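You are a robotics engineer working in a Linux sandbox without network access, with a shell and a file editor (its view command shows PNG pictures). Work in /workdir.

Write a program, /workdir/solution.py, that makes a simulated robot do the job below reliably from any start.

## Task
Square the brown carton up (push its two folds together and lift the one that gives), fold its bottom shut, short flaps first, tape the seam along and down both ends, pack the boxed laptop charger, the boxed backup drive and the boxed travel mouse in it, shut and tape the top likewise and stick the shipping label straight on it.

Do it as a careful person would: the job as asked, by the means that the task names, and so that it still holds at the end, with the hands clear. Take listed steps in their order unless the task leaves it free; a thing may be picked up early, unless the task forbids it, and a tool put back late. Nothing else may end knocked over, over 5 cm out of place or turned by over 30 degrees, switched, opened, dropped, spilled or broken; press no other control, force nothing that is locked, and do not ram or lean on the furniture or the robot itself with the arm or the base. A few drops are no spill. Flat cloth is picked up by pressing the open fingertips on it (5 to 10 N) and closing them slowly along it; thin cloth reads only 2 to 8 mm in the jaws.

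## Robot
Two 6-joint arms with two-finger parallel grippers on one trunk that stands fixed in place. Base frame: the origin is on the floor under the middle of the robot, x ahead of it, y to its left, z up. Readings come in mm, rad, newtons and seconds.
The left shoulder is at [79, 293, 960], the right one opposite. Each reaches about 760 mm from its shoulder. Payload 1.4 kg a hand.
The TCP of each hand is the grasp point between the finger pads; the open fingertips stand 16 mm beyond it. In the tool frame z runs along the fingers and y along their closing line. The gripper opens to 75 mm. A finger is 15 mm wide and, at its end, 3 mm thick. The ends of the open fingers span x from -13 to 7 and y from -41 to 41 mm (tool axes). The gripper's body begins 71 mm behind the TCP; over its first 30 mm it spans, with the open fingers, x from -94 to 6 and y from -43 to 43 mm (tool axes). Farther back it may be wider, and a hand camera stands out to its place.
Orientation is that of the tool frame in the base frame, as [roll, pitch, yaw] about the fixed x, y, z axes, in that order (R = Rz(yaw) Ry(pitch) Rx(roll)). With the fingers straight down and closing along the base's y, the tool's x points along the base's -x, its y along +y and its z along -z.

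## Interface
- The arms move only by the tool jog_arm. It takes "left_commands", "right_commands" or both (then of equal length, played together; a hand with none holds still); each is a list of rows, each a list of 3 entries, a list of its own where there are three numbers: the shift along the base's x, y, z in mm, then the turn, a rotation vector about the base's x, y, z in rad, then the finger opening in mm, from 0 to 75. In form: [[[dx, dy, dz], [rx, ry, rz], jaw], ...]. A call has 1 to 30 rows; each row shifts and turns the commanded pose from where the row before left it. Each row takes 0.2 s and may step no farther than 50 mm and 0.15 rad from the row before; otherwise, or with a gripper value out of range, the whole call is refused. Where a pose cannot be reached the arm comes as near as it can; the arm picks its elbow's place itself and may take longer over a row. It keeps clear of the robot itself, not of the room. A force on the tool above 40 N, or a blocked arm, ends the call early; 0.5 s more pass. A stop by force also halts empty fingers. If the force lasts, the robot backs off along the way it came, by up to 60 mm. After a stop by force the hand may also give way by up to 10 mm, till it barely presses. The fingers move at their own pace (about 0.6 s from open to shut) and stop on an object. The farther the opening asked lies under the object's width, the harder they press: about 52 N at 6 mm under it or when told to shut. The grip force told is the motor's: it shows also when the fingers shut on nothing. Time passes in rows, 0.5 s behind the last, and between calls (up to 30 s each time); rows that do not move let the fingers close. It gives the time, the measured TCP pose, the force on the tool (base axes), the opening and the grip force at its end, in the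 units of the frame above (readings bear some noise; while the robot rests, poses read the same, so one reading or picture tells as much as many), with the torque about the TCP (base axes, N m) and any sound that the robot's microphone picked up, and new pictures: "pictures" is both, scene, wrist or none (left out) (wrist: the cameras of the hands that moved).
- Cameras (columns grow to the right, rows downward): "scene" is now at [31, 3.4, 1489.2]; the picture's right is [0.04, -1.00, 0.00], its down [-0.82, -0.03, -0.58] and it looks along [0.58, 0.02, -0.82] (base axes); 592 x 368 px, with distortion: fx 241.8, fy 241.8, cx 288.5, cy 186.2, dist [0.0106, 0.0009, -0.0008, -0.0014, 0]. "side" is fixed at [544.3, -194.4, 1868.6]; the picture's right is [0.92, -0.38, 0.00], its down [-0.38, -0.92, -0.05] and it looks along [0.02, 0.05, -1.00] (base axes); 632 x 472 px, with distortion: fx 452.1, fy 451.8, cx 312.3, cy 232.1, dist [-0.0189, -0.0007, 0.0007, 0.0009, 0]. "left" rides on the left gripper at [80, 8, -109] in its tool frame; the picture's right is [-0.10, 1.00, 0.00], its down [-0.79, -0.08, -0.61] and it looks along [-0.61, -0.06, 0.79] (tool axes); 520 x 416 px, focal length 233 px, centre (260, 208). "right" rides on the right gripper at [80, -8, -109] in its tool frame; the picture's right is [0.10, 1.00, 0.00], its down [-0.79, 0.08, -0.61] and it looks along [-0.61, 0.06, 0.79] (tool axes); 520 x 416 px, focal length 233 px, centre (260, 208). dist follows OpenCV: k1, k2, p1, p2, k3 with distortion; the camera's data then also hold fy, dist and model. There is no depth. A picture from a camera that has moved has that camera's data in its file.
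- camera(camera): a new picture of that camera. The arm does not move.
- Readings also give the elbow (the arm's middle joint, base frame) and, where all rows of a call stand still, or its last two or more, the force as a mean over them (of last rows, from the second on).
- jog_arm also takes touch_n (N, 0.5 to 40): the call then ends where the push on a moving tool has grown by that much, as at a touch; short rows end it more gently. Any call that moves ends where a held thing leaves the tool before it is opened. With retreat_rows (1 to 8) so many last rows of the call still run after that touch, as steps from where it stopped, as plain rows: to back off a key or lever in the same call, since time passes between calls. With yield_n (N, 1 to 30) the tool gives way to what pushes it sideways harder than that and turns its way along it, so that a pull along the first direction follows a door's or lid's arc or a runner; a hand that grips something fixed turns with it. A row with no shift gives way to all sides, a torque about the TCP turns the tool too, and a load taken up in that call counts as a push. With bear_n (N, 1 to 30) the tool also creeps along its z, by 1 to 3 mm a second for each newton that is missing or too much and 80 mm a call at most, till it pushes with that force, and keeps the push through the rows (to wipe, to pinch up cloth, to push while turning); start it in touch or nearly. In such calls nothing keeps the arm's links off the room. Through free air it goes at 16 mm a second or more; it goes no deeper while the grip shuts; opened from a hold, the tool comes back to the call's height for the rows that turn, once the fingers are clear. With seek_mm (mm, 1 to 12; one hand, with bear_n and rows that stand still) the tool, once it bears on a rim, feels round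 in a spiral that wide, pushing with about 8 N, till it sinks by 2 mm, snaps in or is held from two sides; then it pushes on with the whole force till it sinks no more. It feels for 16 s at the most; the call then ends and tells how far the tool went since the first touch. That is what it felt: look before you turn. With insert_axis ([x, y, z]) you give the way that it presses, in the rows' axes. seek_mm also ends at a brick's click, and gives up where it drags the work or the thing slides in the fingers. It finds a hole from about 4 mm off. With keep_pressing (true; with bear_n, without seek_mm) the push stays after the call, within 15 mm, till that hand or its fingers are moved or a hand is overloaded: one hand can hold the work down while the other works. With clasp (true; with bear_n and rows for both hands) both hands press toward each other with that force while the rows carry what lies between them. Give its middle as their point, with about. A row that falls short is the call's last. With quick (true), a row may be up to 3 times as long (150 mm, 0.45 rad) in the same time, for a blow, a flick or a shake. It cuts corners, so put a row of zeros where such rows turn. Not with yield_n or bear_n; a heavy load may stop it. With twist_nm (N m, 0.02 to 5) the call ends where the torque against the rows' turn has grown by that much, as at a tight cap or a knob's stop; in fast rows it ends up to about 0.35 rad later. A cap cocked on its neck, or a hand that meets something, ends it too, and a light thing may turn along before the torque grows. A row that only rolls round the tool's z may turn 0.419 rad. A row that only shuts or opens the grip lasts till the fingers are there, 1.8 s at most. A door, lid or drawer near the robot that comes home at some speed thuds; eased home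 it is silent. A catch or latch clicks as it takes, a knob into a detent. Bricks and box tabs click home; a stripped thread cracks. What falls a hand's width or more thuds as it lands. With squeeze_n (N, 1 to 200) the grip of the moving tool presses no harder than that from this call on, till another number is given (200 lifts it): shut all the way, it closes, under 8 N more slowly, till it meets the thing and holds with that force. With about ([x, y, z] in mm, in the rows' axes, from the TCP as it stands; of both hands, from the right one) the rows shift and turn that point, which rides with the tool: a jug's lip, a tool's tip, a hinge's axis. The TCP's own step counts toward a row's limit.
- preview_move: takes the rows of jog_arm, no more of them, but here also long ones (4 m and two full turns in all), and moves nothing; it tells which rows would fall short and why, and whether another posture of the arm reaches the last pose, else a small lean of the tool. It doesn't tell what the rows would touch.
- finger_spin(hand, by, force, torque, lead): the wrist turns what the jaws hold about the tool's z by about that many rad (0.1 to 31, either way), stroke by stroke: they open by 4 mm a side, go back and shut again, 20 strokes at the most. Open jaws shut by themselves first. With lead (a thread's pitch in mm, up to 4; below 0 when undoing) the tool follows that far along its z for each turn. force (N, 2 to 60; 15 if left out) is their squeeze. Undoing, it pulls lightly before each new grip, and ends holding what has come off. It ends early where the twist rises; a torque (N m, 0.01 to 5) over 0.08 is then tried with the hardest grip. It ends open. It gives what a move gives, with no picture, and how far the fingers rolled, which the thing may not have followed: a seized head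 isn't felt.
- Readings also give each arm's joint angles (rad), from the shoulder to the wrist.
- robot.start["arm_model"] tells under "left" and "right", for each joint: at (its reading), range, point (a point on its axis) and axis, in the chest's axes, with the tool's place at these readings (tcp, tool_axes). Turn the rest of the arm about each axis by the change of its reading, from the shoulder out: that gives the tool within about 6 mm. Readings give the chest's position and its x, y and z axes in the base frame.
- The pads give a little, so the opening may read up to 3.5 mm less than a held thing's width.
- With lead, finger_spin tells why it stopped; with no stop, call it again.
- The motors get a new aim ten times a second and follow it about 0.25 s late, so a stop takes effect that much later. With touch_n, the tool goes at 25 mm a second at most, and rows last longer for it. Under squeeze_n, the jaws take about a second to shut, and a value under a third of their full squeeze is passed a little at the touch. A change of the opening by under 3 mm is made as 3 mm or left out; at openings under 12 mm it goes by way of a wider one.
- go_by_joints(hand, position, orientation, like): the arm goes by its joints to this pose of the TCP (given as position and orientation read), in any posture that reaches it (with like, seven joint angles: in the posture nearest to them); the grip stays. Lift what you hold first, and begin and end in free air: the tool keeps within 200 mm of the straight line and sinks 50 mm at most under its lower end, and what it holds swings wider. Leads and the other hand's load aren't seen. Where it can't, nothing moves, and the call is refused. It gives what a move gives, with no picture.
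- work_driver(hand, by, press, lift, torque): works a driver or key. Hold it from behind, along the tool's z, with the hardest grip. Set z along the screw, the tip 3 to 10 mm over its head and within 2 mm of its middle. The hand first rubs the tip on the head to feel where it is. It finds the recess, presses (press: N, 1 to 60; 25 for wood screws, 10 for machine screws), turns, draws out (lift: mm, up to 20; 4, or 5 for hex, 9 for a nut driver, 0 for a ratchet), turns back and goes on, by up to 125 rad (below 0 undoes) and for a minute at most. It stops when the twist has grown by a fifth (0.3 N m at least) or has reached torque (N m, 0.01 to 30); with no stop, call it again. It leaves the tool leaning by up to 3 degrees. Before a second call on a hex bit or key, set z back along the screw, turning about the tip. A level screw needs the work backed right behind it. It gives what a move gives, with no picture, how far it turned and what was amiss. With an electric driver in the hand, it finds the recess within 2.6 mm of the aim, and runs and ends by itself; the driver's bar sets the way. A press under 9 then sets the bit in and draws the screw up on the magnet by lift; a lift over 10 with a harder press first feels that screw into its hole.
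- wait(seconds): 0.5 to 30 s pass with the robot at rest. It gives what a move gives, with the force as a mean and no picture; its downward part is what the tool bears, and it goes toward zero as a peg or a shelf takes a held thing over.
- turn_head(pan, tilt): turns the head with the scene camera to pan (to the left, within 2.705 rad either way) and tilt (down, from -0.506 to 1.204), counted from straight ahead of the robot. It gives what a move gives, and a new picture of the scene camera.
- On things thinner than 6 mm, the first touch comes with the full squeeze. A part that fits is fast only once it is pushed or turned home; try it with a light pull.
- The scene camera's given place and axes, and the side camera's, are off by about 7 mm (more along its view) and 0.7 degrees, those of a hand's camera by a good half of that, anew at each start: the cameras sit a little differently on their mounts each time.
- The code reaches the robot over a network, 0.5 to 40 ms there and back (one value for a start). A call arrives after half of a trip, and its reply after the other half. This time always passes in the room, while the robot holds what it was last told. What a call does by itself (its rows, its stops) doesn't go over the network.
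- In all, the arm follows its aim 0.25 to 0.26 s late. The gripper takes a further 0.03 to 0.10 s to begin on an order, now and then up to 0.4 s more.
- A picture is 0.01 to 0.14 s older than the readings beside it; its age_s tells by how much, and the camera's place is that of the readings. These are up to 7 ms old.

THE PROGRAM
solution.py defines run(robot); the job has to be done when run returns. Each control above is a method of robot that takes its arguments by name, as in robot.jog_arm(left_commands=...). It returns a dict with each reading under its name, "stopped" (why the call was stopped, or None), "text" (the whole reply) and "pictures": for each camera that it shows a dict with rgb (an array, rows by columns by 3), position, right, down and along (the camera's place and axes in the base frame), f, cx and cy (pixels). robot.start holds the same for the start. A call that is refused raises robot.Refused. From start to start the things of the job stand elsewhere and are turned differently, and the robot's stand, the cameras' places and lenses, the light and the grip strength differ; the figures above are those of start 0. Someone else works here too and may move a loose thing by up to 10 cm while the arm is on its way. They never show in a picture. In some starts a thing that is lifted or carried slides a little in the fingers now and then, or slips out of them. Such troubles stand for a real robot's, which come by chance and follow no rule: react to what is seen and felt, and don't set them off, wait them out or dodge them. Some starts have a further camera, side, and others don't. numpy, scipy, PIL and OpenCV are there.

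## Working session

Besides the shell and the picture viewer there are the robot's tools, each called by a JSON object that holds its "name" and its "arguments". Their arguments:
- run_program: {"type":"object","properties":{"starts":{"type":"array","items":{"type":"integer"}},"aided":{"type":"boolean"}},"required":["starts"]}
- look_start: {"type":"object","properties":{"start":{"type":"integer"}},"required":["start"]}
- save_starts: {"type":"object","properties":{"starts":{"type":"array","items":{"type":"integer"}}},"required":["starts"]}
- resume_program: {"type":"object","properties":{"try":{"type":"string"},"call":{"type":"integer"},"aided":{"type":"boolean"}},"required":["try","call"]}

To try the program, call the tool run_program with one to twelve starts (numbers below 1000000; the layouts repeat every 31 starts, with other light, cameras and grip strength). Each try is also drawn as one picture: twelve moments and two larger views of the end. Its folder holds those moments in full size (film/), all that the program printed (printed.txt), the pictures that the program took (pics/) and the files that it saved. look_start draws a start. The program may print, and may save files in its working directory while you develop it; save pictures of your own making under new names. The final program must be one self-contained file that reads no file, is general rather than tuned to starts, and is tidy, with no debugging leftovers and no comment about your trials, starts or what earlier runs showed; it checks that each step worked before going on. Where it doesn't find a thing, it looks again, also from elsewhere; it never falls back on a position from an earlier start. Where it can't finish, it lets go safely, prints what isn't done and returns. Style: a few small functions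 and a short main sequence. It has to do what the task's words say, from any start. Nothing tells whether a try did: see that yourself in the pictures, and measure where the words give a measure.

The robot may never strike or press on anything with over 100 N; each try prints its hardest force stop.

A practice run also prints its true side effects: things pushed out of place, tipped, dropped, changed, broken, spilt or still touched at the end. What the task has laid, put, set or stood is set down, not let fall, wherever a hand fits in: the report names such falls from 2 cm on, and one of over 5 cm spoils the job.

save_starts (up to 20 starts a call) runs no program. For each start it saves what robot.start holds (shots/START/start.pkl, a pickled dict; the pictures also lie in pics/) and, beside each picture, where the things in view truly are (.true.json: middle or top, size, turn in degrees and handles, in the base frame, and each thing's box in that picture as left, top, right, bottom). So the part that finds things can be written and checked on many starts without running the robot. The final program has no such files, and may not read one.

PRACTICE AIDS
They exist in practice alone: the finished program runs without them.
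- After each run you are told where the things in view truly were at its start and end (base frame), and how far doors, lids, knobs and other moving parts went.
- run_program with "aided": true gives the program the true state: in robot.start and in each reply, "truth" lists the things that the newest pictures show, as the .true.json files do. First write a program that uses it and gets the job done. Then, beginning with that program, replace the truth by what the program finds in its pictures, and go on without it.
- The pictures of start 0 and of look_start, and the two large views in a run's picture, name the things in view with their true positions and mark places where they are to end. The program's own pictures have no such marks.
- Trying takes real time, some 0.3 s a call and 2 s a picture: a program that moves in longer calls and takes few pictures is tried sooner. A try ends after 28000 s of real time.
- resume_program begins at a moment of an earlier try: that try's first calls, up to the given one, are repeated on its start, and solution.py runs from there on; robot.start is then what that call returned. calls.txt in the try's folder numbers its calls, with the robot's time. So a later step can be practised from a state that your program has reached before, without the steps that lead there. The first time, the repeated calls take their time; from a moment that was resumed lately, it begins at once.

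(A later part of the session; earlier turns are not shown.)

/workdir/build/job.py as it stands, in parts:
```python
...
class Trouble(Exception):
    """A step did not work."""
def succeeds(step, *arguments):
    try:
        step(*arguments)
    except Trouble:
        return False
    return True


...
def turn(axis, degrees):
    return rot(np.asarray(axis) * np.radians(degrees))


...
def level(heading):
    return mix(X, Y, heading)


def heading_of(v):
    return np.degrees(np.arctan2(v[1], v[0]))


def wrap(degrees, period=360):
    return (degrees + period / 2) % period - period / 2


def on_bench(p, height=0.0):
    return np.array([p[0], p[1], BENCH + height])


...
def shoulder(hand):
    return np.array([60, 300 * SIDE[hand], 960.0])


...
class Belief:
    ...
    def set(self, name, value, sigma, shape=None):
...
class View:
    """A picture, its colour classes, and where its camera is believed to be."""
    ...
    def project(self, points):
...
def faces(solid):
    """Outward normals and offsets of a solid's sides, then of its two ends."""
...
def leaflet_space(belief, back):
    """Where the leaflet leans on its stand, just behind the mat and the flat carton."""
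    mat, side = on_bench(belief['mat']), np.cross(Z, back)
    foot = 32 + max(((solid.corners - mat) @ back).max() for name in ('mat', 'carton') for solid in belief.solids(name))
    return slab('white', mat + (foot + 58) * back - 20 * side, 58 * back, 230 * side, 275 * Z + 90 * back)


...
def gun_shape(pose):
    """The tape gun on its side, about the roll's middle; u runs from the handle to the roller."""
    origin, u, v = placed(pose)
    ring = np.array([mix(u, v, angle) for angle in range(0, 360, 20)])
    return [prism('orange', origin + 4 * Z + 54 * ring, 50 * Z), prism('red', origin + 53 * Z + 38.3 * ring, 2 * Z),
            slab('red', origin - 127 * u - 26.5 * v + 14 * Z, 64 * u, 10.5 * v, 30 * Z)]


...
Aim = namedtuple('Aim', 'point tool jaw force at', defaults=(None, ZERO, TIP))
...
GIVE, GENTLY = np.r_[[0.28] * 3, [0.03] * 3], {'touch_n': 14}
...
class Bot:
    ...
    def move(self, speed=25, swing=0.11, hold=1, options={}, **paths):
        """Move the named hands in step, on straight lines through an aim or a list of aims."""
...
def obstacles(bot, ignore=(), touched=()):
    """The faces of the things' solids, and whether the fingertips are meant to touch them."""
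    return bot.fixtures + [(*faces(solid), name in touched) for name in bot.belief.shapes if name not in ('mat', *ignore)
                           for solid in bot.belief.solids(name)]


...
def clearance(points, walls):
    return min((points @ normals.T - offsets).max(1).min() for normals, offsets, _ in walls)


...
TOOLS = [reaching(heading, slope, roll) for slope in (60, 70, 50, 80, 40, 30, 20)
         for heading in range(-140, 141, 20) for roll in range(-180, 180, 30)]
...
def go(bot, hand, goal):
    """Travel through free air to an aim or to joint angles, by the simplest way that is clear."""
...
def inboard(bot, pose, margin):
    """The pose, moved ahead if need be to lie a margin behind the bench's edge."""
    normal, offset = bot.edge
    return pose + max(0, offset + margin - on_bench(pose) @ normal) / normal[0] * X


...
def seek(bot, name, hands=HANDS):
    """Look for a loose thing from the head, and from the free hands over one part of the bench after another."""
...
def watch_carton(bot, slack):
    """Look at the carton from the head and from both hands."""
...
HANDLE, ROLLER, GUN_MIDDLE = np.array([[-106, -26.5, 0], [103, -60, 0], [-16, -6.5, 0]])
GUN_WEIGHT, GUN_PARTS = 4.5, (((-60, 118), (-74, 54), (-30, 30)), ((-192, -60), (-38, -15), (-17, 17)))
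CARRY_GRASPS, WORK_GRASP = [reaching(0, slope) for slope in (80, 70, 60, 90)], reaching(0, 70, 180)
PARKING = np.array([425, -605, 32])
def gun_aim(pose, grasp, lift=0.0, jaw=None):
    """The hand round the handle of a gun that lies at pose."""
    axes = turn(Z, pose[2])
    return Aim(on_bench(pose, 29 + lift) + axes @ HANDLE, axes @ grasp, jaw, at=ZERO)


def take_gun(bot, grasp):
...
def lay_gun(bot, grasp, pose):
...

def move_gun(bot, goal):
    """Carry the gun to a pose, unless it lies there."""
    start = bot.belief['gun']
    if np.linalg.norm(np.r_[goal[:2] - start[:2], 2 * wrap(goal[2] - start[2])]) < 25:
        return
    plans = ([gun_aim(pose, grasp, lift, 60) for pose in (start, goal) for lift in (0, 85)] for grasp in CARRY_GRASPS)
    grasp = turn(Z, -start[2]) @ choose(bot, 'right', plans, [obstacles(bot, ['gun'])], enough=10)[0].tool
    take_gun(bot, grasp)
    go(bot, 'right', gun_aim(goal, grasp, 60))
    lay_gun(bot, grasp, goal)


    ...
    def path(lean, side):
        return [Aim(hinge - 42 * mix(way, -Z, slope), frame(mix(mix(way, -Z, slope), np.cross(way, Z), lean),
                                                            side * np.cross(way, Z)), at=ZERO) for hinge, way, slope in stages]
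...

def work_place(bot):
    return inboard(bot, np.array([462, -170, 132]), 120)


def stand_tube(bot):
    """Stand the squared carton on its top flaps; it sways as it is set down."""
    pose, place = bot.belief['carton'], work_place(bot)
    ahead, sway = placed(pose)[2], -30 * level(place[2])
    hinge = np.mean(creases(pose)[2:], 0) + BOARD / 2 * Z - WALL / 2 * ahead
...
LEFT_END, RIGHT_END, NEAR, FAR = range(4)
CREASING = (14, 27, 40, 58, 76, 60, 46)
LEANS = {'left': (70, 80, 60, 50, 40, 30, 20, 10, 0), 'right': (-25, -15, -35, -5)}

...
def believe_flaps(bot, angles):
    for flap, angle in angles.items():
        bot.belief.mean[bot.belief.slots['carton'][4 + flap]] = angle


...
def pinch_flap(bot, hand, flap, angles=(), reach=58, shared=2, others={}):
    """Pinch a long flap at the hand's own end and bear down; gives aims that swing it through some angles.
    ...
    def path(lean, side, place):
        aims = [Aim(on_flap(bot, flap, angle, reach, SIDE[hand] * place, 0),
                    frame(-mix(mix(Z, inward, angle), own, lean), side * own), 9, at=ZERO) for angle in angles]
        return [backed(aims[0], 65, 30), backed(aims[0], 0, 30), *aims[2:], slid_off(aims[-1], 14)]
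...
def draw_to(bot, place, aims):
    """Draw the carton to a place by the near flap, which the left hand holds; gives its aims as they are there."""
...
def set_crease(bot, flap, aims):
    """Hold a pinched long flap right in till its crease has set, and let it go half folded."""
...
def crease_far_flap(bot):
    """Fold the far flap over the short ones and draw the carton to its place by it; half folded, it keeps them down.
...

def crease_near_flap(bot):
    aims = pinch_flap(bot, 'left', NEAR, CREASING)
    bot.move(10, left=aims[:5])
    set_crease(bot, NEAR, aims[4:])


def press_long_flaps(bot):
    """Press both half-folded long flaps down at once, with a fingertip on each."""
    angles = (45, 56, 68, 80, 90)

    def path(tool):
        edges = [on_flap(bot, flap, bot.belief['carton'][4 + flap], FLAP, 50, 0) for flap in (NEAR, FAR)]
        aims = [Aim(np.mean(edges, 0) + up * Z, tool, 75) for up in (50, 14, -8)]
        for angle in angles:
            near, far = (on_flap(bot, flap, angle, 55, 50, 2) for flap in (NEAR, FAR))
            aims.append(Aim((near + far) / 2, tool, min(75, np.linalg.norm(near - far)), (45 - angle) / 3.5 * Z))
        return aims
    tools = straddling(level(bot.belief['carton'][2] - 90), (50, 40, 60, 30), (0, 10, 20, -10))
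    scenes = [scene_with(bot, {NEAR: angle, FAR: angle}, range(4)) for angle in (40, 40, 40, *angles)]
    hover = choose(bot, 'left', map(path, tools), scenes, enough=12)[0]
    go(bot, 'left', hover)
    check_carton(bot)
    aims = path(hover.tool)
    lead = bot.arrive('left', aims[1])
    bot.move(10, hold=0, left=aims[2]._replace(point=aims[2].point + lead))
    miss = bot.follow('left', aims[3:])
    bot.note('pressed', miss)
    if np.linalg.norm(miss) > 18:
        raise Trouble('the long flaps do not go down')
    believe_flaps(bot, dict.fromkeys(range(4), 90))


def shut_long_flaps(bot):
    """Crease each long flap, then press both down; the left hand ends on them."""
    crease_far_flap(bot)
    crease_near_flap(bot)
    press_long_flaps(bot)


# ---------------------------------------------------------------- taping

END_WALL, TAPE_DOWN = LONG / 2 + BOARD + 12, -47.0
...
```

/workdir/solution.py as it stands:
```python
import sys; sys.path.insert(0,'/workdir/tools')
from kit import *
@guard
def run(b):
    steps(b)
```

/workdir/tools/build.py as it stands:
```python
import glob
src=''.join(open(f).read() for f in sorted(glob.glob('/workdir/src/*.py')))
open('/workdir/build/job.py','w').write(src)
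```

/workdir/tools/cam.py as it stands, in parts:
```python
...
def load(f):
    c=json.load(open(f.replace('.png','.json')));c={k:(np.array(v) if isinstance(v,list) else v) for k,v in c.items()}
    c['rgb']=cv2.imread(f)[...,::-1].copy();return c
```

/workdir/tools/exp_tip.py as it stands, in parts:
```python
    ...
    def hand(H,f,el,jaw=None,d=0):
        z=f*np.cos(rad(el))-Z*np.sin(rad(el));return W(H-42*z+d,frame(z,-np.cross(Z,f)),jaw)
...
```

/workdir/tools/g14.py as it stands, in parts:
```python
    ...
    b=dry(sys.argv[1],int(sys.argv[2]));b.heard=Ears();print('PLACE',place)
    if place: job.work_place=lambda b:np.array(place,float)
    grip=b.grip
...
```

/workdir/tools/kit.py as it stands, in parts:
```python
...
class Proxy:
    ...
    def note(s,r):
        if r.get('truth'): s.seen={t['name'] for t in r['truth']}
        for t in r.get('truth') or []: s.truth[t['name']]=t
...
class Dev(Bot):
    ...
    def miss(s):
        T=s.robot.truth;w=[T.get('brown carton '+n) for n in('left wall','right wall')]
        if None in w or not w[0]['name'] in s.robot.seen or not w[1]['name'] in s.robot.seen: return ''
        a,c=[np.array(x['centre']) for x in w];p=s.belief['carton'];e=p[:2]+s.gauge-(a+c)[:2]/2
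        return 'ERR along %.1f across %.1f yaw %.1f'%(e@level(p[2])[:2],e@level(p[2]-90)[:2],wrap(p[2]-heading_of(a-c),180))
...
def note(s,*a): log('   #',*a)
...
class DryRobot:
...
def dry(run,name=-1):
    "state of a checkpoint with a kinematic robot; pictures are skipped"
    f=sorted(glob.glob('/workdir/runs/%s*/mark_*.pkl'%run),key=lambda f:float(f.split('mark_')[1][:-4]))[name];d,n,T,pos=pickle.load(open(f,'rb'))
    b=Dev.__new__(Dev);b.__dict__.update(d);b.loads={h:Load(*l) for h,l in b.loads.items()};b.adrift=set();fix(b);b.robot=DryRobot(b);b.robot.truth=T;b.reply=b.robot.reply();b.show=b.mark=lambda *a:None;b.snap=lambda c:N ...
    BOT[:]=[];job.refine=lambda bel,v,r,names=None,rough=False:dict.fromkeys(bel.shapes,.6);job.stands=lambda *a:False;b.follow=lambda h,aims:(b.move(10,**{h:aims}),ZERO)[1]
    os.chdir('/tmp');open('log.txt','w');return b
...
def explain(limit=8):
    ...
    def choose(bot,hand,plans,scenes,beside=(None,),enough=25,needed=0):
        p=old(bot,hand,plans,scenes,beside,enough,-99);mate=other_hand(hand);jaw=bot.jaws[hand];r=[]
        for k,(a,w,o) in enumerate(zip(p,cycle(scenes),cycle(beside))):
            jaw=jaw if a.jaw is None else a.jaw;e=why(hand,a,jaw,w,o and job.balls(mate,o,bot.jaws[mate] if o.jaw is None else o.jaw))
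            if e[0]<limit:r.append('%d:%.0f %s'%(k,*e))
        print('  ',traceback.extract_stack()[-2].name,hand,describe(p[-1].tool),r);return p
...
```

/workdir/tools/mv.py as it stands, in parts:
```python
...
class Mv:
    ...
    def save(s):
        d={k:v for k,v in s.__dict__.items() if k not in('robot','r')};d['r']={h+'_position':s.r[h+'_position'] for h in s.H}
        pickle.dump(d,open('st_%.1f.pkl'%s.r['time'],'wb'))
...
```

```bash
cd /workdir && python3 - <<'EOF'
import sys
sys.path.insert(0,'tools'); from ed import *
ed('60_gun',"for slope in (80, 70, 60, 90)]","for slope in (80, 70, 60, 90, 50, 40)]")
fn('60_gun','move_gun','''def carry_grasp(bot, goal):
    """A grasp that suits the gun both where it lies and at a goal."""
    start = bot.belief['gun']
    plans = ([gun_aim(pose, grasp, lift, 60) for pose in (start, goal) for lift in (0, 85)] for grasp in CARRY_GRASPS)
    return turn(Z, -start[2]) @ choose(bot, 'right', plans, [obstacles(bot, ['gun'])], enough=10, needed=0)[0].tool


def spin_gun(bot):
    """Swing the gun's handle toward the robot with a fingertip; the gun pivots on its roll."""
    pose = bot.belief['gun']
    swing = np.clip(wrap(heading_of(on_bench(pose) - shoulder('right')) - pose[2]), -80, 80)
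    steps = [(0, 26, 90), (0, 26, 25), *((share, 8, 25) for share in np.linspace(0, 1, 6)), (1, 20, 90)]
    paths = ([Aim(on_bench(pose, up) + turn(Z, pose[2] + share * swing) @ [-lever, HANDLE[1] + np.sign(swing) * (10 + off), 0],
                  tool, 0) for share, off, up in steps] for tool in TOOLS for lever in (130, 105, 85))
    scenes = [obstacles(bot, ['gun']) + [(*faces(solid), True) for solid in gun_shape(pose + share * swing * Z)]
              for share, _, _ in steps]
    aims = choose(bot, 'right', paths, scenes, enough=8)
    go(bot, 'right', aims[0])
    bot.move(10, options=GENTLY, right=aims[1:])
    seek(bot, 'gun', ['right'])


def move_gun(bot, goal):
    """Carry the gun to a pose, unless it lies there."""
    start = bot.belief['gun']
    if np.linalg.norm(np.r_[goal[:2] - start[:2], 2 * wrap(goal[2] - start[2])]) < 25:
        return
    for _ in range(2):
        if not succeeds(carry_grasp, bot, goal):
            spin_gun(bot)
    grasp = carry_grasp(bot, goal)
    take_gun(bot, grasp)
    go(bot, 'right', gun_aim(goal, grasp, 60))
    lay_gun(bot, grasp, goal)
''')
EOF
python3 tools/build.py; cat > /tmp/f.py <<'EOF'
import sys; sys.path.insert(0,'/workdir/tools')
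from kit import *
b=dry('136_start35',9);job.seek=lambda *a:None;job.go=lambda *a:None;b.move=lambda *a,**k:None
E=[];b.note=lambda *a:E.append(a)
print('yaw       ',' '.join('%4d'%y for y in range(-180,180,30)))
t=time.time()
for x,y in ((400,-520),(500,-450),(500,-640),(572,-441),(608,-561),(600,-700),(680,-520)):
    r=[]
    for w in range(-180,180,30):
        b.belief.set('gun',[x,y,w],[4,4,3],gun_shape)
        if succeeds(carry_grasp,b,PARKING): r.append('   .');continue
        succeeds(spin_gun,b);r.append('%4d'%E[-1][2])
    print(x,y,'  ',' '.join(r),round(time.time()-t))
EOF
python3 /tmp/f.py
```

```text
yaw        -180 -150 -120  -90  -60  -30    0   30   60   90  120  150
400 -520      -2   -2    .    .    .    .    .    .    .  -10  -10    1 15
500 -450     -11  -16    .    .    .    .    .    .    .    .  -17  -10 25
500 -640     -34  -27  -10    .    .    .    .  -11  -34  -34  -30  -26 41
572 -441     -20  -27  -16    .    7    .    .    .  -14  -30  -34  -26 58
608 -561     -36  -36  -26    .    .    .    .    .  -34  -38  -44  -34 69
600 -700     -45  -41  -34    .    .    .    .  -33  -45  -45  -46  -43 80
680 -520     -44  -45  -42  -20    .    .    .  -11  -40  -45  -45  -36 93
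```

```bash
cd /workdir && cat > /tmp/f.py <<'EOF'
import sys; sys.path.insert(0,'/workdir/tools')
from kit import *
b=dry('136_start35',9);job.seek=lambda *a:None;job.go=lambda *a:None;b.move=lambda *a,**k:None
b.note=lambda *a:None;explain(8)
for p in ((400,-520,90),(572,-441,113),(608,-561,103),(500,-640,60)):
    b.belief.set('gun',p,[4,4,3],gun_shape);spin_gun(b)
EOF
python3 /tmp/f.py
```

```text
   spin_gun right (40, 80, 120) ['0:-8 room[-43  72  24  83  80  37]', '1:3 room[-43  77  27  74  80  37]', '2:-4 [ 3 -4  3]~w-1t', '3:-9 [ 3 -4  3]~w-1t', '4:-10 [ 3 -4  3]~w-1t', '5:-7 [ 3 -4  3]~w-1t', '6:-1 [ 3 -4  3]~w-1t']
   spin_gun right (-80, 30, -180) ['0:-11 room[  -2   85   24   51  148 -113]', '1:-17 arm7~w-6', '2:-19 [-44  33 -81]~w-3t', '3:-34 [-37  20 -56]~w-3t', '4:-34 [-37   4 -56]~w-3t', '5:-34 [-37   4 -56]~w-3t', '6:-34 [-37 -20 -56]~w-3t', '7:-21 [-41 -18 -41]~w-3t', '8:-9 room[  -8   52   96    5  146 -122]']
   spin_gun right (-80, 30, -180) ['0:-37 room[ -14   86   24   34  142 -132]', '1:-43 room[ -14   93   23   28  142 -132]', '2:-34 [-37  20 -56]~w-3t', '3:-36 room[ -17   94   24   24  140 -136]', '4:-39 room[ -19   86   42   13  139 -138]', '5:-42 room[ -20   78   60    2  139 -139]', '6:-42 room[ -20   72   73   -6  139 -139]', '7:-41 room[ -19   67   83  -11  139 -138]', '8:-43 room[ -20   58   84   -3  138 -139]']
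   spin_gun right (20, 40, -30) ['0:-32 room[-56  76  24  64  42 -99]', '1:-26 room[-56  83  24  58  42 -99]', '2:-33 [  3   9 -12]~w-1t', '3:-34 [  3   9 -12]~w-1t', '4:-9 [-21   4   3]~w-1t', '5:-9 [-21   4   3]~w-1t', '6:-9 [-21   4   3]~w-1t', '7:-9 [-21   4   3]~w-1t']
```

```bash
cd /workdir && python3 - <<'EOF'
import sys
sys.path.insert(0,'tools'); from ed import *
fn('60_gun','spin_gun','''def spin_gun(bot):
    """Swing the gun's handle toward the robot with a fingertip; the gun pivots on its roll."""
    pose = bot.belief['gun']
    swing = np.clip(wrap(heading_of(on_bench(pose) - shoulder('right')) - pose[2]), -70, 70)
    steps = [(0, 10, 75), (0, 10, 28), *((share, 0, 28) for share in np.linspace(0, 1, 5)), (1, 10, 75)]

    def path(tool, lever, beside):
        return [Aim(on_bench(pose, up) + turn(Z, pose[2] + share * swing)
                    @ [-lever, HANDLE[1] + np.sign(swing) * (beside + off), 0], tool, 0) for share, off, up in steps]
    scenes = [obstacles(bot, ['gun']) + [(*faces(solid), True) for solid in gun_shape(pose + share * swing * Z)]
              for share, _, _ in steps]
    aims = choose(bot, 'right', (path(*way) for way in product(TOOLS, (120, 85), (24, 34, 44))), scenes, enough=6)
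    go(bot, 'right', aims[0])
    bot.move(10, options=GENTLY, right=aims[1:])
    seek(bot, 'gun', ['right'])
''')
EOF
python3 tools/build.py; cat > /tmp/f.py <<'EOF'
import sys; sys.path.insert(0,'/workdir/tools')
from kit import *
b=dry('136_start35',9);job.seek=lambda *a:None;job.go=lambda *a:None;b.move=lambda *a,**k:None
b.note=lambda *a:None;explain(6)
for p in ((400,-520,90),(572,-441,113),(608,-561,103),(500,-640,60),(500,-450,150),(572,-441,-150),(600,-700,40)):
    t=time.time();b.belief.set('gun',p,[4,4,3],gun_shape);spin_gun(b);print(p,round(time.time()-t))
EOF
python3 /tmp/f.py | cut -c1-330
```

```text
   spin_gun right (-120, 60, 0) []
(400, -520, 90) 0
   spin_gun right (-40, 60, 90) []
(572, -441, 113) 0
   spin_gun right (-40, 40, 60) ['0:-1 room[-27  81  24  26 100  68]', '1:-1 [  5 -42 -72]~w-2t', '2:-3 [  3 -18 -41]~w-3t', '3:-2 [  3 -13 -27]~w-1t', '4:-4 [  3 -13 -27]~w-1t', '5:-4 [  3 -13 -27]~w-1t', '6:-4 [  3 -13 -27]~w-1t']
(608, -561, 103) 2
   spin_gun right (-60, 60, 90) []
(500, -640, 60) 0
   spin_gun right (-80, 60, 30) []
(500, -450, 150) 0
   spin_gun right (-20, 60, -30) []
(572, -441, -150) 0
   spin_gun right (-60, 40, 90) ['0:2 room[-48  82  25  24  99  98]', '1:-2 [-49 -13 -27]~w-1t', '2:-2 [-49 -13 -27]~w-1t', '3:-2 [-49 -13 -27]~w-1t', '4:-2 [  3 -13 -27]~w-1t', '5:-2 [  3 -13 -27]~w-1t']
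(600, -700, 40) 2
```

```bash
cd /workdir && python3 - <<'EOF'
import sys
sys.path.insert(0,'tools'); from ed import *
fn('62_square','work_place','''def work_place(bot):
    """Where the carton is folded and taped: well on the bench, and with room for the gun before the leaflet."""
    place = inboard(bot, np.array([462, -170, 132]), 120)
    gun = on_bench(place, 72) - 255 * level(place[2]) + np.outer((-30, 30), level(place[2] + 90))
    while clearance(gun, bot.fixtures) < 8:
        place, gun = place - 5 * bot.edge[0], gun - 5 * bot.edge[0]
    return place
''')
ed('64_flaps',"(70, 80, 60, 50, 40, 30, 20, 10, 0)","(80, 60, 50, 40, 30, 20, 10, 0)")
fn('64_flaps','crease_near_flap','''def crease_near_flap(bot):
    aims = draw_to(bot, work_place(bot), pinch_flap(bot, 'left', NEAR, CREASING))
    bot.move(10, left=aims[:5])
    set_crease(bot, NEAR, aims[4:])
''')
ed('64_flaps','''    """Press both half-folded long flaps down at once, with a fingertip on each."""''','''    """Press both half-folded long flaps down at once, with a fingertip on each; tells whether both bear the hand."""''')
ed('64_flaps','''    if np.linalg.norm(miss) > 18:
        raise Trouble('the long flaps do not go down')
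    believe_flaps(bot, dict.fromkeys(range(4), 90))
''','''    if np.hypot(*miss[:2]) < 12 and -5 < miss[2] < 15:
        believe_flaps(bot, dict.fromkeys(range(4), 90))
        return True
    bot.note('RETRY press long')
    bot.move(10, left=aims[-2::-1])
    watch_carton(bot, [25, 25, 8, 1, 5, 5, 5, 5])
    return False
''')
fn('64_flaps','shut_long_flaps','''def shut_long_flaps(bot):
    """Crease each long flap, then press both down; the left hand ends on them."""
    crease_far_flap(bot)
    for _ in range(3):
        crease_near_flap(bot)
        if press_long_flaps(bot):
            return
    raise Trouble('the long flaps do not go down')
''')
EOF
python3 tools/build.py; python3 tools/g14.py 136_start53 1 2 5 "[0]" 4 2>&1 | cut -c1-230; python3 /tmp/b.py | cut -c1-100 | grep -v "462 -170"; python3 tools/g14.py 136_start54 6 7 12 "[0]" 4 2>&1 | cut -c1-230;
```

```text
PLACE 0
   tip_up right (1, 67, -129) ['0:-0 arm8~w3', '1:-1 arm9~w3']
   look_at left (-75, 55, 0) []
   look_at right (53, 55, 0) []
   pinch_flap left (-43, 50, 6) []
   flap_path right (94, 72, 75) []
   pinch_flap right (-33, 64, 16) []
   flap_path left (-48, 40, -90) []
   flap_path right (42, 70, 0) []
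   pinch_flap left (-41, 27, 46) ['6:3 [  3 -13 -27]~w-7t']
   pinch_flap left (-55, 27, -46) ['6:3 [  3   9 -12]~w-6t']
   press_long_flaps left (-48, 50, 0) []
   hold_beside_seam left (-88, 30, -90) []
   look_at left (-75, 55, 0) []
   look_at right (53, 55, 0) []
  tape room 49 (125.5, -4) leaflet [17, 13, 39]
  ways []
{22: '136_start53', 1: '112_start1', 27: '031_start27', 17: '131_start17', 13: '113_start13', 4: '13
22 edge -45 186 mat [ 434 -129  -45] flat [ 418  -94 -137] wp [ 405 -113  132] [-5, -9, 17]
27 AttributeError("'Dev' object has no attribute 'edge'")
PLACE 0
   pick_path right (0, 90, -34) ['0:-22 room[45 71 24 86 90 11]', '1:-13 room[45 75 24 81 90 11]', '2:-8 room[45 79 24 77 90 11]']
   pick_path right (0, 90, -34) ['0:-22 room[45 71 24 86 90 11]', '1:-13 room[45 75 24 81 90 11]', '2:-8 room[45 79 24 77 90 11]']
Traceback (most recent call last):
  File "/workdir/tools/g14.py", line 30, in <module>
    try: STEPS[k][1](b)
         ~~~~~~~~~~~^^^
  File "/workdir/build/job.py", line 2085, in pack_all
    persist(bot, name, HANDS, pack, name)
    ~~~~~~~^^^^^^^^^^^^^^^^^^^^^^^^^^^^^^
  File "/workdir/build/job.py", line 1118, in persist
    return step(bot, *arguments)
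  File "/workdir/build/job.py", line 2077, in pack
    pick_item(bot, 'right', name)
    ~~~~~~~~~^^^^^^^^^^^^^^^^^^^^
  File "/workdir/build/job.py", line 2021, in pick_item
    go(bot, hand, hover)
    ~~^^^^^^^^^^^^^^^^^^
  File "/workdir/build/job.py", line 925, in go
    bot.anchor(hand)
    ~~~~~~~~~~^^^^^^
  File "/workdir/build/job.py", line 637, in anchor
    self.reply = self.robot.go_by_joints(
                 ^^^^^^^^^^^^^^^^^^^^^^^
AttributeError: 'DryRobot' object has no attribute 'go_by_joints'
```

```bash
cd /workdir && cat /tmp/t.py | head -30; ls shots/22/pics runs/136_start53/pics | head -20; sed -n 1,75p src/20_sight.py
```

```text
import sys; sys.path.insert(0,'/workdir/tools')
from kit import *
import json
from PIL import Image
f=sorted(glob.glob('/workdir/runs/121_start100/mark_*.pkl'),key=lambda f:float(f.split('mark_')[1][:-4]))[-1];d,n,T,pos=pickle.load(open(f,'rb'))
B=d['belief'];print(np.degrees(B['right'][:6]),B['right'][6:12],np.degrees(B['right'][12:]))
print(np.degrees(np.sqrt(np.diag(B.cov))[B.slots['right'][:6]]))
out=[];views=[]
for p,c in (('544_scene','scene'),('545_right','right')):
    j=json.load(open('/workdir/runs/121_start100/pics/%s.json'%p));j['rgb']=np.array(Image.open('/workdir/runs/121_start100/pics/%s.png'%p).convert('RGB'))
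    if c=='scene': v=View(c,j)
    else:
        eye,axes=camera_pose(j);m=d['mounts'][c];tool=axes@m[1].T;q=inverse(c,eye-tool@m[0],tool)[0];print(np.degrees(q),eye-tool@m[0]);v=View(c,j,q,m)
    v.place(B);v.classify(d['bench_colours'][c]);views.append(v)
    print(v.eye,v.project(item_shape('drive',[363,41,60.6])[0].corners[4:]).round().tolist())
    out.append(top_view([v],['green'],[740,763.5])[30:80,155:205])
print(search(views,*SOUGHT['drive'],np.array([363,41,60.6])),search(views[1:],*SOUGHT['drive']))
Image.fromarray((cv2.resize(np.hstack(out),None,fx=6,fy=6,interpolation=0)*255).astype(np.uint8)).save('/tmp/o.png')
v=views[1];im=j['rgb'].copy();B.set('drive',[363,41,60.6],[1,1,1],SOUGHT['drive'][0]);B.drop('charger')
for name in B.shapes:
    for s in B.solids(name):
        for i,k in outline_edges(s,v.eye):
            P=np.linspace(s.corners[i],s.corners[k],20);P=P[(P-v.eye)@v.axes[:,2]>30]
            if len(P)>1: cv2.polylines(im,[v.project(P).round().astype(np.int32)],False,(255,255,0))
Image.fromarray(cv2.resize(im,None,fx=1.6,fy=1.6)).save('/tmp/o.png')
runs/136_start53/pics:
000_left.json
000_left.png
000_right.json
000_right.png
000_scene.json
000_scene.png
000_side.json
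000_side.png
004_scene.json
004_scene.png
008_left.json
008_left.png
012_left.json
012_left.png
015_left.json
015_left.png
019_left.json
019_left.png
023_left.json


# ---------------------------------------------------------------- estimating from pictures

Solid = namedtuple('Solid', 'colour corners')
ARM_SIGMA = np.r_[[0.009] * 3, [0.035] * 3, 8, 4, 3, [4] * 3, [0.006] * 3]
HEAD_SIGMA = np.r_[[7] * 3, [0.012] * 3]
JITTER = np.r_[[0.0022] * 3, [0.0042] * 3]


class Belief:
    """All that is estimated (arm errors, camera mounts, things), as one Gaussian in named blocks."""

    def __init__(self):
        self.mean, self.cov, self.slots, self.shapes = np.zeros(0), np.zeros((0, 0)), {}, {}

    def __getitem__(self, name):
        return self.mean[self.slots[name]]

    def set(self, name, value, sigma, shape=None):
        self.drop(name)
        self.slots[name] = len(self.mean) + np.arange(len(sigma))
        self.mean = np.r_[self.mean, np.broadcast_to(value, len(sigma))]
        self.cov = np.pad(self.cov, (0, len(sigma)))
        self.loosen(name, sigma)
        if shape:
            self.shapes[name] = shape

    def loosen(self, name, sigma):
        self.cov[self.slots[name], self.slots[name]] += np.square(sigma)

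    def drop(self, name):
        self.shapes.pop(name, None)
        gone = self.slots.pop(name, None)
        if gone is not None:
            self.mean = np.delete(self.mean, gone)
            self.cov = np.delete(np.delete(self.cov, gone, 0), gone, 1)
            self.slots = {k: v - len(gone) * (v[0] > gone[0]) for k, v in self.slots.items()}

    def solids(self, name):
        return self.shapes[name](self[name])


class View:
    """A picture, its colour classes, and where its camera is believed to be."""

    def __init__(self, camera, picture, joints=None, mount=None):
        self.camera, self.joints, self.mount = camera, joints, mount
        self.rgb = cv2.GaussianBlur(np.asarray(picture['rgb'], np.float32), (0, 0), 0.8)
        self.focal = np.array([picture['f'], picture.get('fy', picture['f'])])
        self.centre = np.array([picture['cx'], picture['cy']])
        self.dist = picture.get('dist', np.zeros(5))
        self.told = camera_pose(picture)
        self.eye, self.axes = self.told
        self.masks, self.unhidden = {}, np.ones(self.rgb.shape[:2], bool)

    def place(self, belief, jitter=0.0):
        """Put the camera where it is believed; returns how it moves with its block and jitter."""
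        block = belief[self.camera]
        if self.joints is None:
            self.eye, self.axes = self.told[0] + block[:3], rot(block[3:]) @ self.told[1]
            return np.eye(6), np.zeros((6, 6))
        points, tool, axes = true_arm(self.camera, self.joints + jitter, block)
        self.eye = points[-1] + tool @ (self.mount[0] + block[9:12])
        self.axes = tool @ rot(block[12:]) @ self.mount[1]
        by_joint = np.vstack([np.cross(axes, self.eye - points[:6]).T, axes.T])
        return np.hstack([by_joint, np.eye(6, 3), np.kron(np.eye(2), tool)]), by_joint

    def project(self, points):
        local = (points - self.eye) @ self.axes
        xy = local[..., :2] / np.maximum(local[..., 2:], 1.0)
        k1, k2, p1, p2, k3 = self.dist
        r2 = np.minimum(np.square(xy).sum(-1, keepdims=True), 4)
        skew = np.array([p2, p1])
        xy = xy * (1 + r2 * (k1 + r2 * (k2 + r2 * k3)) + 2 * (xy @ skew)[..., None]) + r2 * skew
```

```bash
cd /workdir && cat > /tmp/t2.py <<'EOF'
import sys; sys.path.insert(0,'/workdir/tools')
from kit import *
import json
from PIL import Image
b=dry('136_start53',0);out=[]
for p in ('000_side','004_scene'):
    j=json.load(open('/workdir/runs/136_start53/pics/%s.json'%p));j['rgb']=np.array(Image.open('/workdir/runs/136_start53/pics/%s.png'%p).convert('RGB'))
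    v=View('scene',j)
    if 'scene' in p: v.place(b.belief)
    im=cv2.resize(j['rgb'],None,fx=3,fy=3,interpolation=cv2.INTER_CUBIC)
    C=leaflet_space(b.belief,b.edge[0]).corners
    for i in range(8):
        for k in range(i):
            if np.linalg.norm(np.cross(C[i]-C[k],Z))>=0 and (abs(i-k)==4 or (i//4==k//4 and abs(i-k) in(1,3))):
                cv2.polylines(im,[(3*v.project(np.linspace(C[i],C[k],20))+1).round().astype(np.int32)],False,(255,0,0))
    c=(3*v.project(C.mean(0))).astype(int);x0,y0=max(c[0]-400,0),max(c[1]-330,0);out.append(im[y0:y0+660,x0:x0+700]);print(out[-1].shape)
Image.fromarray(np.hstack([np.pad(o,((0,660-o.shape[0]),(0,0),(0,0))) for o in out])).save('/tmp/o.png')
EOF
python3 /tmp/t2.py
```

```text
(660, 700, 3)
(660, 700, 3)
```

View /tmp/o.png

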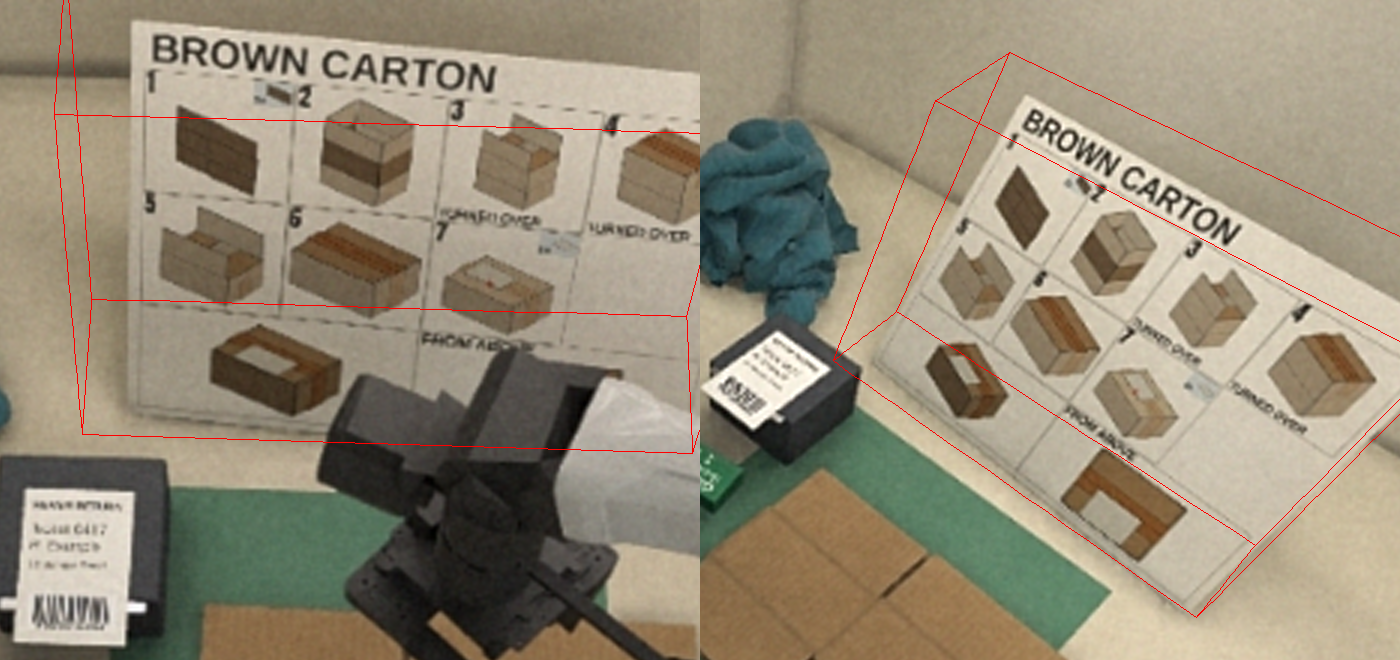

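```bash
cd /workdir && python3 - <<'EOF'
import sys
sys.path.insert(0,'tools'); from ed import *
ed('62_square',"on_bench(place, 72) - 255","on_bench(place, 55) - 255")
EOF
python3 tools/build.py; tools/sol <<'EOF'
steps(b,10)
EOF
cat solution.py; cat tools/sm
```

```text
import sys; sys.path.insert(0,'/workdir/tools')
from kit import *
@guard
def run(b):
    steps(b,10)
#!/bin/bash
# summary of a batch: tools/sm 107 [regex]
for d in /workdir/runs/$1_*; do echo "== $(basename $d) $(grep MARK $d/log.txt | tail -1 | cut -c6-)"; grep -E "${2:-FAILED|RETRY|TROUBLE}" $d/log.txt | sed -E 's/ +/ /g; s/\[ /[/g; s/\.0([], ])/\1/g' | cut -c1-${3:-230}; done
```

{"name": "resume_program", "arguments": {"try": "136_start52", "call": 745, "aided": true}}

```text
start 52: the program ran to its end; ended at 1438 s after 86 calls; force stops 0; side effects: carton back top is still touched; carton front top is still touched; picture: runs/137_start52/film.png
truly, at the start (base frame, mm): boxed laptop charger middle [398.0, 80.0, 757.0], turned 154.0 degrees; brown carton inside top [460.0, -165.0, 818.0], turned -90.0 degrees; boxed backup drive middle [543.0, 112.0, 752.0], turned -67.0 degrees; boxed travel mouse middle [430.0, 260.0, 758.0], turned 65.0 degrees; shipping label middle [664.0, 70.0, 815.0], turned -90.0 degrees; brown carton left bottom flap middle [420.0, -135.0, 748.0], turned to 0.0 degrees (shut 90.0, open 0.0); brown carton front bottom flap middle [416.0, -165.0, 742.0], turned to 0.0 degrees (shut 90.0, open 0.0); brown carton left wall middle [500.0, -135.0, 748.0], turned to 2.0 degrees (shut 90.0, open 0.0); brown carton back bottom flap middle [416.0, -315.0, 751.0], turned to 0.0 degrees (shut 90.0, open 0.0); brown carton back wall middle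 [500.0, -315.0, 751.0], turned to 178.0 degrees (shut 90.0, open 0.0); brown carton left top flap middle [580.0, -135.0, 748.0], turned to 0.0 degrees (shut 90.0, open 0.0); brown carton front top flap middle [584.0, -165.0, 742.0], turned to 0.0 degrees (shut 90.0, open 0.0); brown carton back top flap middle [584.0, -315.0, 751.0], turned to 0.0 degrees (shut 90.0, open 0.0); label feeder middle [690.0, 70.0, 777.0], turned -90.0 degrees
truly, at the end (base frame, mm): brown carton middle [533.0, -109.0, 787.0], turned -47.0 degrees; boxed laptop charger middle [450.0, -191.0, 764.0], turned 134.0 degrees; brown carton inside top [477.0, -161.0, 748.0], turned -47.0 degrees; boxed backup drive middle [504.0, -143.0, 759.0], turned 135.0 degrees; boxed travel mouse middle [504.0, -138.0, 789.0], turned 134.0 degrees; shipping label middle [664.0, 70.0, 815.0], turned -90.0 degrees; brown carton left top flap middle [430.0, -111.0, 830.0], turned to 89.3 degrees (shut 90.0, open 0.0); brown carton front top flap middle [505.0, -135.0, 837.0], turned to 83.9 degrees (shut 90.0, open 0.0); brown carton back top flap middle [448.0, -188.0, 837.0], turned to 84.0 degrees (shut 90.0, open 0.0); brown carton left wall middle [403.0, -84.0, 787.0], turned to 89.9 degrees (shut 90.0, open 0.0); brown carton left bottom flap middle [430.0, -111.0, 745.0], turned to 89.7 degrees (shut 90.0, open 0.0); brown carton back wall middle [421.0, -214.0, 787.0], turned to 90.1 degrees (shut 90.0, open 0.0); brown carton right top flap middle [524.0, -211.0, 830.0], turned to 89.3 degrees (shut 90.0, open 0.0); brown carton back bottom flap middle [449.0, -188.0, 742.0], turned to 90.0 degrees (shut 90.0, open 0.0); brown carton front bottom flap middle [505.0, -135.0, 742.0], turned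 to 90.0 degrees (shut 90.0, open 0.0); brown carton right wall middle [550.0, -239.0, 787.0], turned to 89.9 degrees (shut 90.0, open 0.0)
truly, parts that move: brown carton left bottom flap turns from 90 (shut) to 0 (open) degrees: 0 at the start, 0 to 92 on the way, 89.7 at the end; brown carton front bottom flap turns from 90 (shut) to 0 (open) degrees: 0 at the start, -14.5 to 90.3 on the way, 90 at the end; brown carton left wall turns from 90 (shut) to 0 (open) degrees: 2 at the start, 2 to 135 on the way, 89.9 at the end; brown carton back bottom flap turns from 90 (shut) to 0 (open) degrees: 0 at the start, -23.4 to 90.3 on the way, 90 at the end; brown carton back wall turns from 90 (shut) to 0 (open) degrees: 178 at the start, 45 to 178 on the way, 90.1 at the end; brown carton left top flap turns from 90 (shut) to 0 (open) degrees: 0 at the start, -0.1 to 90 on the way, 89.3 at the end; brown carton front top flap turns from 90 (shut) to 0 (open) degrees: 0 at the start, -26.7 to 90.3 on the way, 83.9 at the end; brown carton back top flap turns from 90 (shut) to 0 (open) degrees: 0 at the start, -7.8 to 90.3 on the way, 84 at the end
```

```bash
cd /workdir && sed -E 's/ +/ /g; s/\[ /[/g' runs/137_start52/log.txt | cut -c1-200 | sed -n 8,70p
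```

```text
take_gun:1150 1256 r [349 -686 808] e [-1 0 -6] [0 0 0] F [0 0 -5] g22 
bring_gun:1858 1258 r [350 -687 883] e [0 0 -6] [0 0 0] F [0 0 -4] g22 
 ~ heard: thud
 ? stopped in row 3 (right hand): the held thing left the tool; the commanded pose is now the measured one
 TROUBLE stopped in row 3 (right hand): the held thing left the tool; the commanded pose is now the measured [] [array([588, -501, 1083])]
 # RETRY gun stopped in row 3 (right hand): the held thing left the tool; the commanded pose is now the measured one
go:922 1270 r [440 -299 1343] e [1 1 5] [0 -1 0] F [1 -1 1] g0 
 # ease right 25 (4, 55, 0)
go:922 1276 r [449 -514 963] e [2 -2 4] [-1 0 -1] F [0 0 1] g75 
go:922 1280 r [440 -301 1334] e [0 -1 -4] [-1 1 0] F [1 0 0] g75 
 # find gun [625. -555. 96.] 0.55
 # fit seek gun 0.86 [625.3 -553.8 98.3] 
 # ease right -154 (98, 90, 0)
 # ease right -4 (-20, 30, 0)
go:922 1288 r [715 -626 815] e [-2 0 0] [1 0 -1] F [-1 1 1] g0 !!1
spin_gun:1184 1298 r [589 -666 810] e [0 -1 -5] [0 0 -1] F [0 1 0] g0 
go:922 1304 r [443 -300 1340] e [3 0 2] [0 0 0] F [0 -1 0] g0 
 # ease right 25 (1, 55, 0)
go:922 1309 r [484 -558 963] e [0 -2 4] [-1 -1 -1] F [0 1 1] g75 
go:922 1314 r [440 -297 1333] e [0 3 -4] [-1 1 1] F [1 0 1] g75 
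 # find gun [570. -565. 48.] 0.55
 # fit seek gun 0.81 [575.6 -567.9 45.9] 
 # ease right -62 (46, 60, 0)
 # ease right 6 (-60, 60, 60)
go:922 1320 r [554 -711 821] e [4 -1 6] [0 -1 1] F [0 2 0] g0 
spin_gun:1184 1333 r [433 -594 813] e [0 -1 -2] [0 0 -1] F [-1 0 -1] g0 
go:922 1338 r [442 -303 1340] e [2 -3 3] [1 -1 -1] F [1 0 -1] g0 
 # ease right 25 (-2, 55, 0)
go:922 1343 r [436 -564 962] e [1 -2 3] [-1 0 -1] F [0 0 1] g75 
go:922 1348 r [440 -299 1333] e [1 1 -5] [0 1 0] F [1 0 1] g75 
 # find gun [570. -570. -18.] 0.55
 # fit seek gun 0.73 [569.9 -566.4 -14.9] 
 # ease right 10 (-15, 80, 0)
go:922 1353 r [462 -565 857] e [1 -1 3] [-1 0 -1] F [-2 0 0] g60 
 # confirm gun 0.67 [569.9 -566.4 -14.9] [565. -570. -18.]
 # fit confirm gun 0.59 [570.2 -566.6 -15. ] 
take_gun:1143 1356 r [457 -564 813] e [-4 1 4] [0 1 -1] F [-1 1 0] g60 
take_gun:1144 1359 r [461 -565 773] e [0 -1 4] [-1 0 0] F [0 0 2] g60 
take_gun:1145 1360 r [461 -566 771] e [0 -2 2] [0 0 -1] F [-3 1 1] g22 
take_gun:1150 1362 r [462 -567 810] e [1 -2 -4] [0 0 0] F [0 0 -5] g22 
go:922 1364 r [349 -684 826] e [0 0 -3] [0 0 0] F [0 1 -6] g22 
lay_gun:1155 1365 r [349 -683 819] e [0 0 5] [0 0 0] F [0 0 -3] g22 
lay_gun:1156 1367 r [349 -685 774] e [0 -1 4] [0 0 0] F [0 0 -4] g22 
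lay_gun:1158 1368 r [350 -684 772] e [0 0 3] [0 0 0] F [-2 2 3] g22 
lay_gun:1159 1370 r [348 -682 769] e [-1 1 0] [0 0 0] F [0 0 1] g60 
lay_gun:1161 1372 r [348 -683 850] e [-2 0 -4] [0 0 0] F [0 -2 -1] g60 
go:922 1378 r [349 -685 854] e [0 -2 0] [-1 0 1] F [-2 2 0] g60 
 # confirm gun 0.73 [425. -605. 32.] [425. -610. 30.]
 # fit confirm gun 0.80 [423.5 -607.5 32.4] 
take_gun:1143 1381 r [348 -686 812] e [-1 0 3] [0 1 0] F [0 0 1] g60 
take_gun:1144 1383 r [347 -687 772] e [-1 0 3] [0 0 0] F [0 2 2] g60 
take_gun:1145 1385 r [347 -688 770] e [-1 -1 1] [0 0 0] F [0 1 2] g22 
take_gun:1150 1386 r [347 -687 808] e [-1 0 -6] [0 0 0] F [0 0 -6] g22 
bring_gun:1858 1388 r [347 -687 882] e [-1 0 -7] [0 0 0] F [0 0 -5] g22 
 ? stopped in row 23 (right hand): the held thing left the tool; the commanded pose is now the measured one
 TROUBLE stopped in row 23 (right hand): the held thing left the tool; the commanded pose is now the measured [] [array([530, -571, 1006])]
 # RETRY gun stopped in row 23 (right hand): the held thing left the tool; the commanded pose is now the measured one
succeeds:31 1394 r [531 -572 1007] e [0 0 1] [0 0 0] F [-1 1 -1] g15 
succeeds:31 1396 r [487 -584 1047] e [1 -3 -5] [0 1 -1] F [-1 0 -1] g15 
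go:922 1401 r [439 -298 1336] e [0 2 -2] [1 1 0] F [-1 -1 -2] g15 
 # ease right 25 (-9, 55, 0)
go:922 1407 r [348 -566 960] e [1 -4 2] [-1 0 -1] F [0 -1 1] g75 
go:922 1412 r [441 -299 1332] e [1 1 -6] [0 1 0] F [0 -1 -1] g75 
```

```bash
cd /workdir && sed -E 's/ +/ /g; s/\[ /[/g' runs/137_start52/log.txt | cut -c1-200 | sed -n 71,100p; ls runs/137_start52/film runs/137_start52/pics | tr '\n' ' '; tail -30 runs/137_start52/calls.txt | cut -c1-150 | head -5
```

```text
 # find gun [435. -685. -162.] 0.1
 # ease right 25 (0, 55, 0)
go:922 1416 r [340 -502 961] e [1 -3 3] [-1 0 -1] F [0 0 0] g75 
go:922 1422 r [439 -300 1332] e [0 0 -6] [0 1 1] F [1 -1 0] g75 
 # find gun [430. -690. -126.] 0.11
 # ease right 25 (42, 55, 0)
go:922 1425 r [378 -265 959] e [2 -1 1] [0 -1 -1] F [0 0 1] g75 
go:922 1430 r [440 -298 1333] e [0 2 -4] [0 1 0] F [-1 0 -2] g75 
 # find gun [430. -690. -126.] 0.11
 # ease right -6 (88, 55, 0)
go:921 1436 r [490 -10 1058] e [2 -3 2] [0 0 -1] F [-2 0 -1] g75 !!0
 ? right hand out of reach, approached as far as the arm can: row 4 (row 4: the arm would meet the other arm; short by 22.0 mm and 0.035 rad)
 # SHORT row 4: the arm would meet the other arm; short by 22.0 mm
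 TROUBLE a pose is out of reach ['right hand out of reach, approached as far as the arm can: row 1 (row 1: the arm would meet the other arm; short by 35.0 mm and 0.035 rad)'] [array([481, 10, 992])]
 TROUBLE a pose is out of reach ['right hand out of reach, approached as far as the arm can: row 1 (row 1: the arm would meet the other arm; short by 35.0 mm and 0.035 rad)'] [array([481, 10, 992])]
 # find gun [430. -690. -126.] 0.11
FAILED Trouble('the gun is not to be found') [('steps', 139), ('tape_seam', 1900), ('persist', 1121), ('recover', 1111), ('seek', 1036)]
 > [533 -109 787] yaw -47.0 tilt 90 bbf=90.0 btf=84.0 fbf=90.0 ftf=83.9 lbf=89.7 ltf=89.3 lw=89.9 rtf=89.3 
runs/137_start52/film: 00_0s.png 01_49s.png 02_99s.png 03_165s.png 04_268s.png 05_412s.png 06_664s.png 07_818s.png 08_1007s.png 09_1240s.png 10_1340s.png 11_1438s.png  runs/137_start52/pics: 810_scene.json 810_scene.png 811_right.json 811_right.png 822_scene.json 822_scene.png 825_right.json 825_right.png 832_scene.json 832_scene.png 835_right.json 835_right.png 843_scene.json 843_scene.png 846_right.json 846_right.png 850_scene.json 850_scene.png 851_right.json 851_right.png 864_scene.json 864_scene.png 865_right.json 865_right.png 877_scene.json 877_scene.png 880_right.json 880_right.png 884_right.json 884_right.png 888_right.json 888_right.png 893_side.json 893_side.png 802 1378.9 s camera
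803 1379.0 s camera
804 1381.0 s jog_arm
805 1383.4 s jog_arm
806 1384.9 s jog_arm
```

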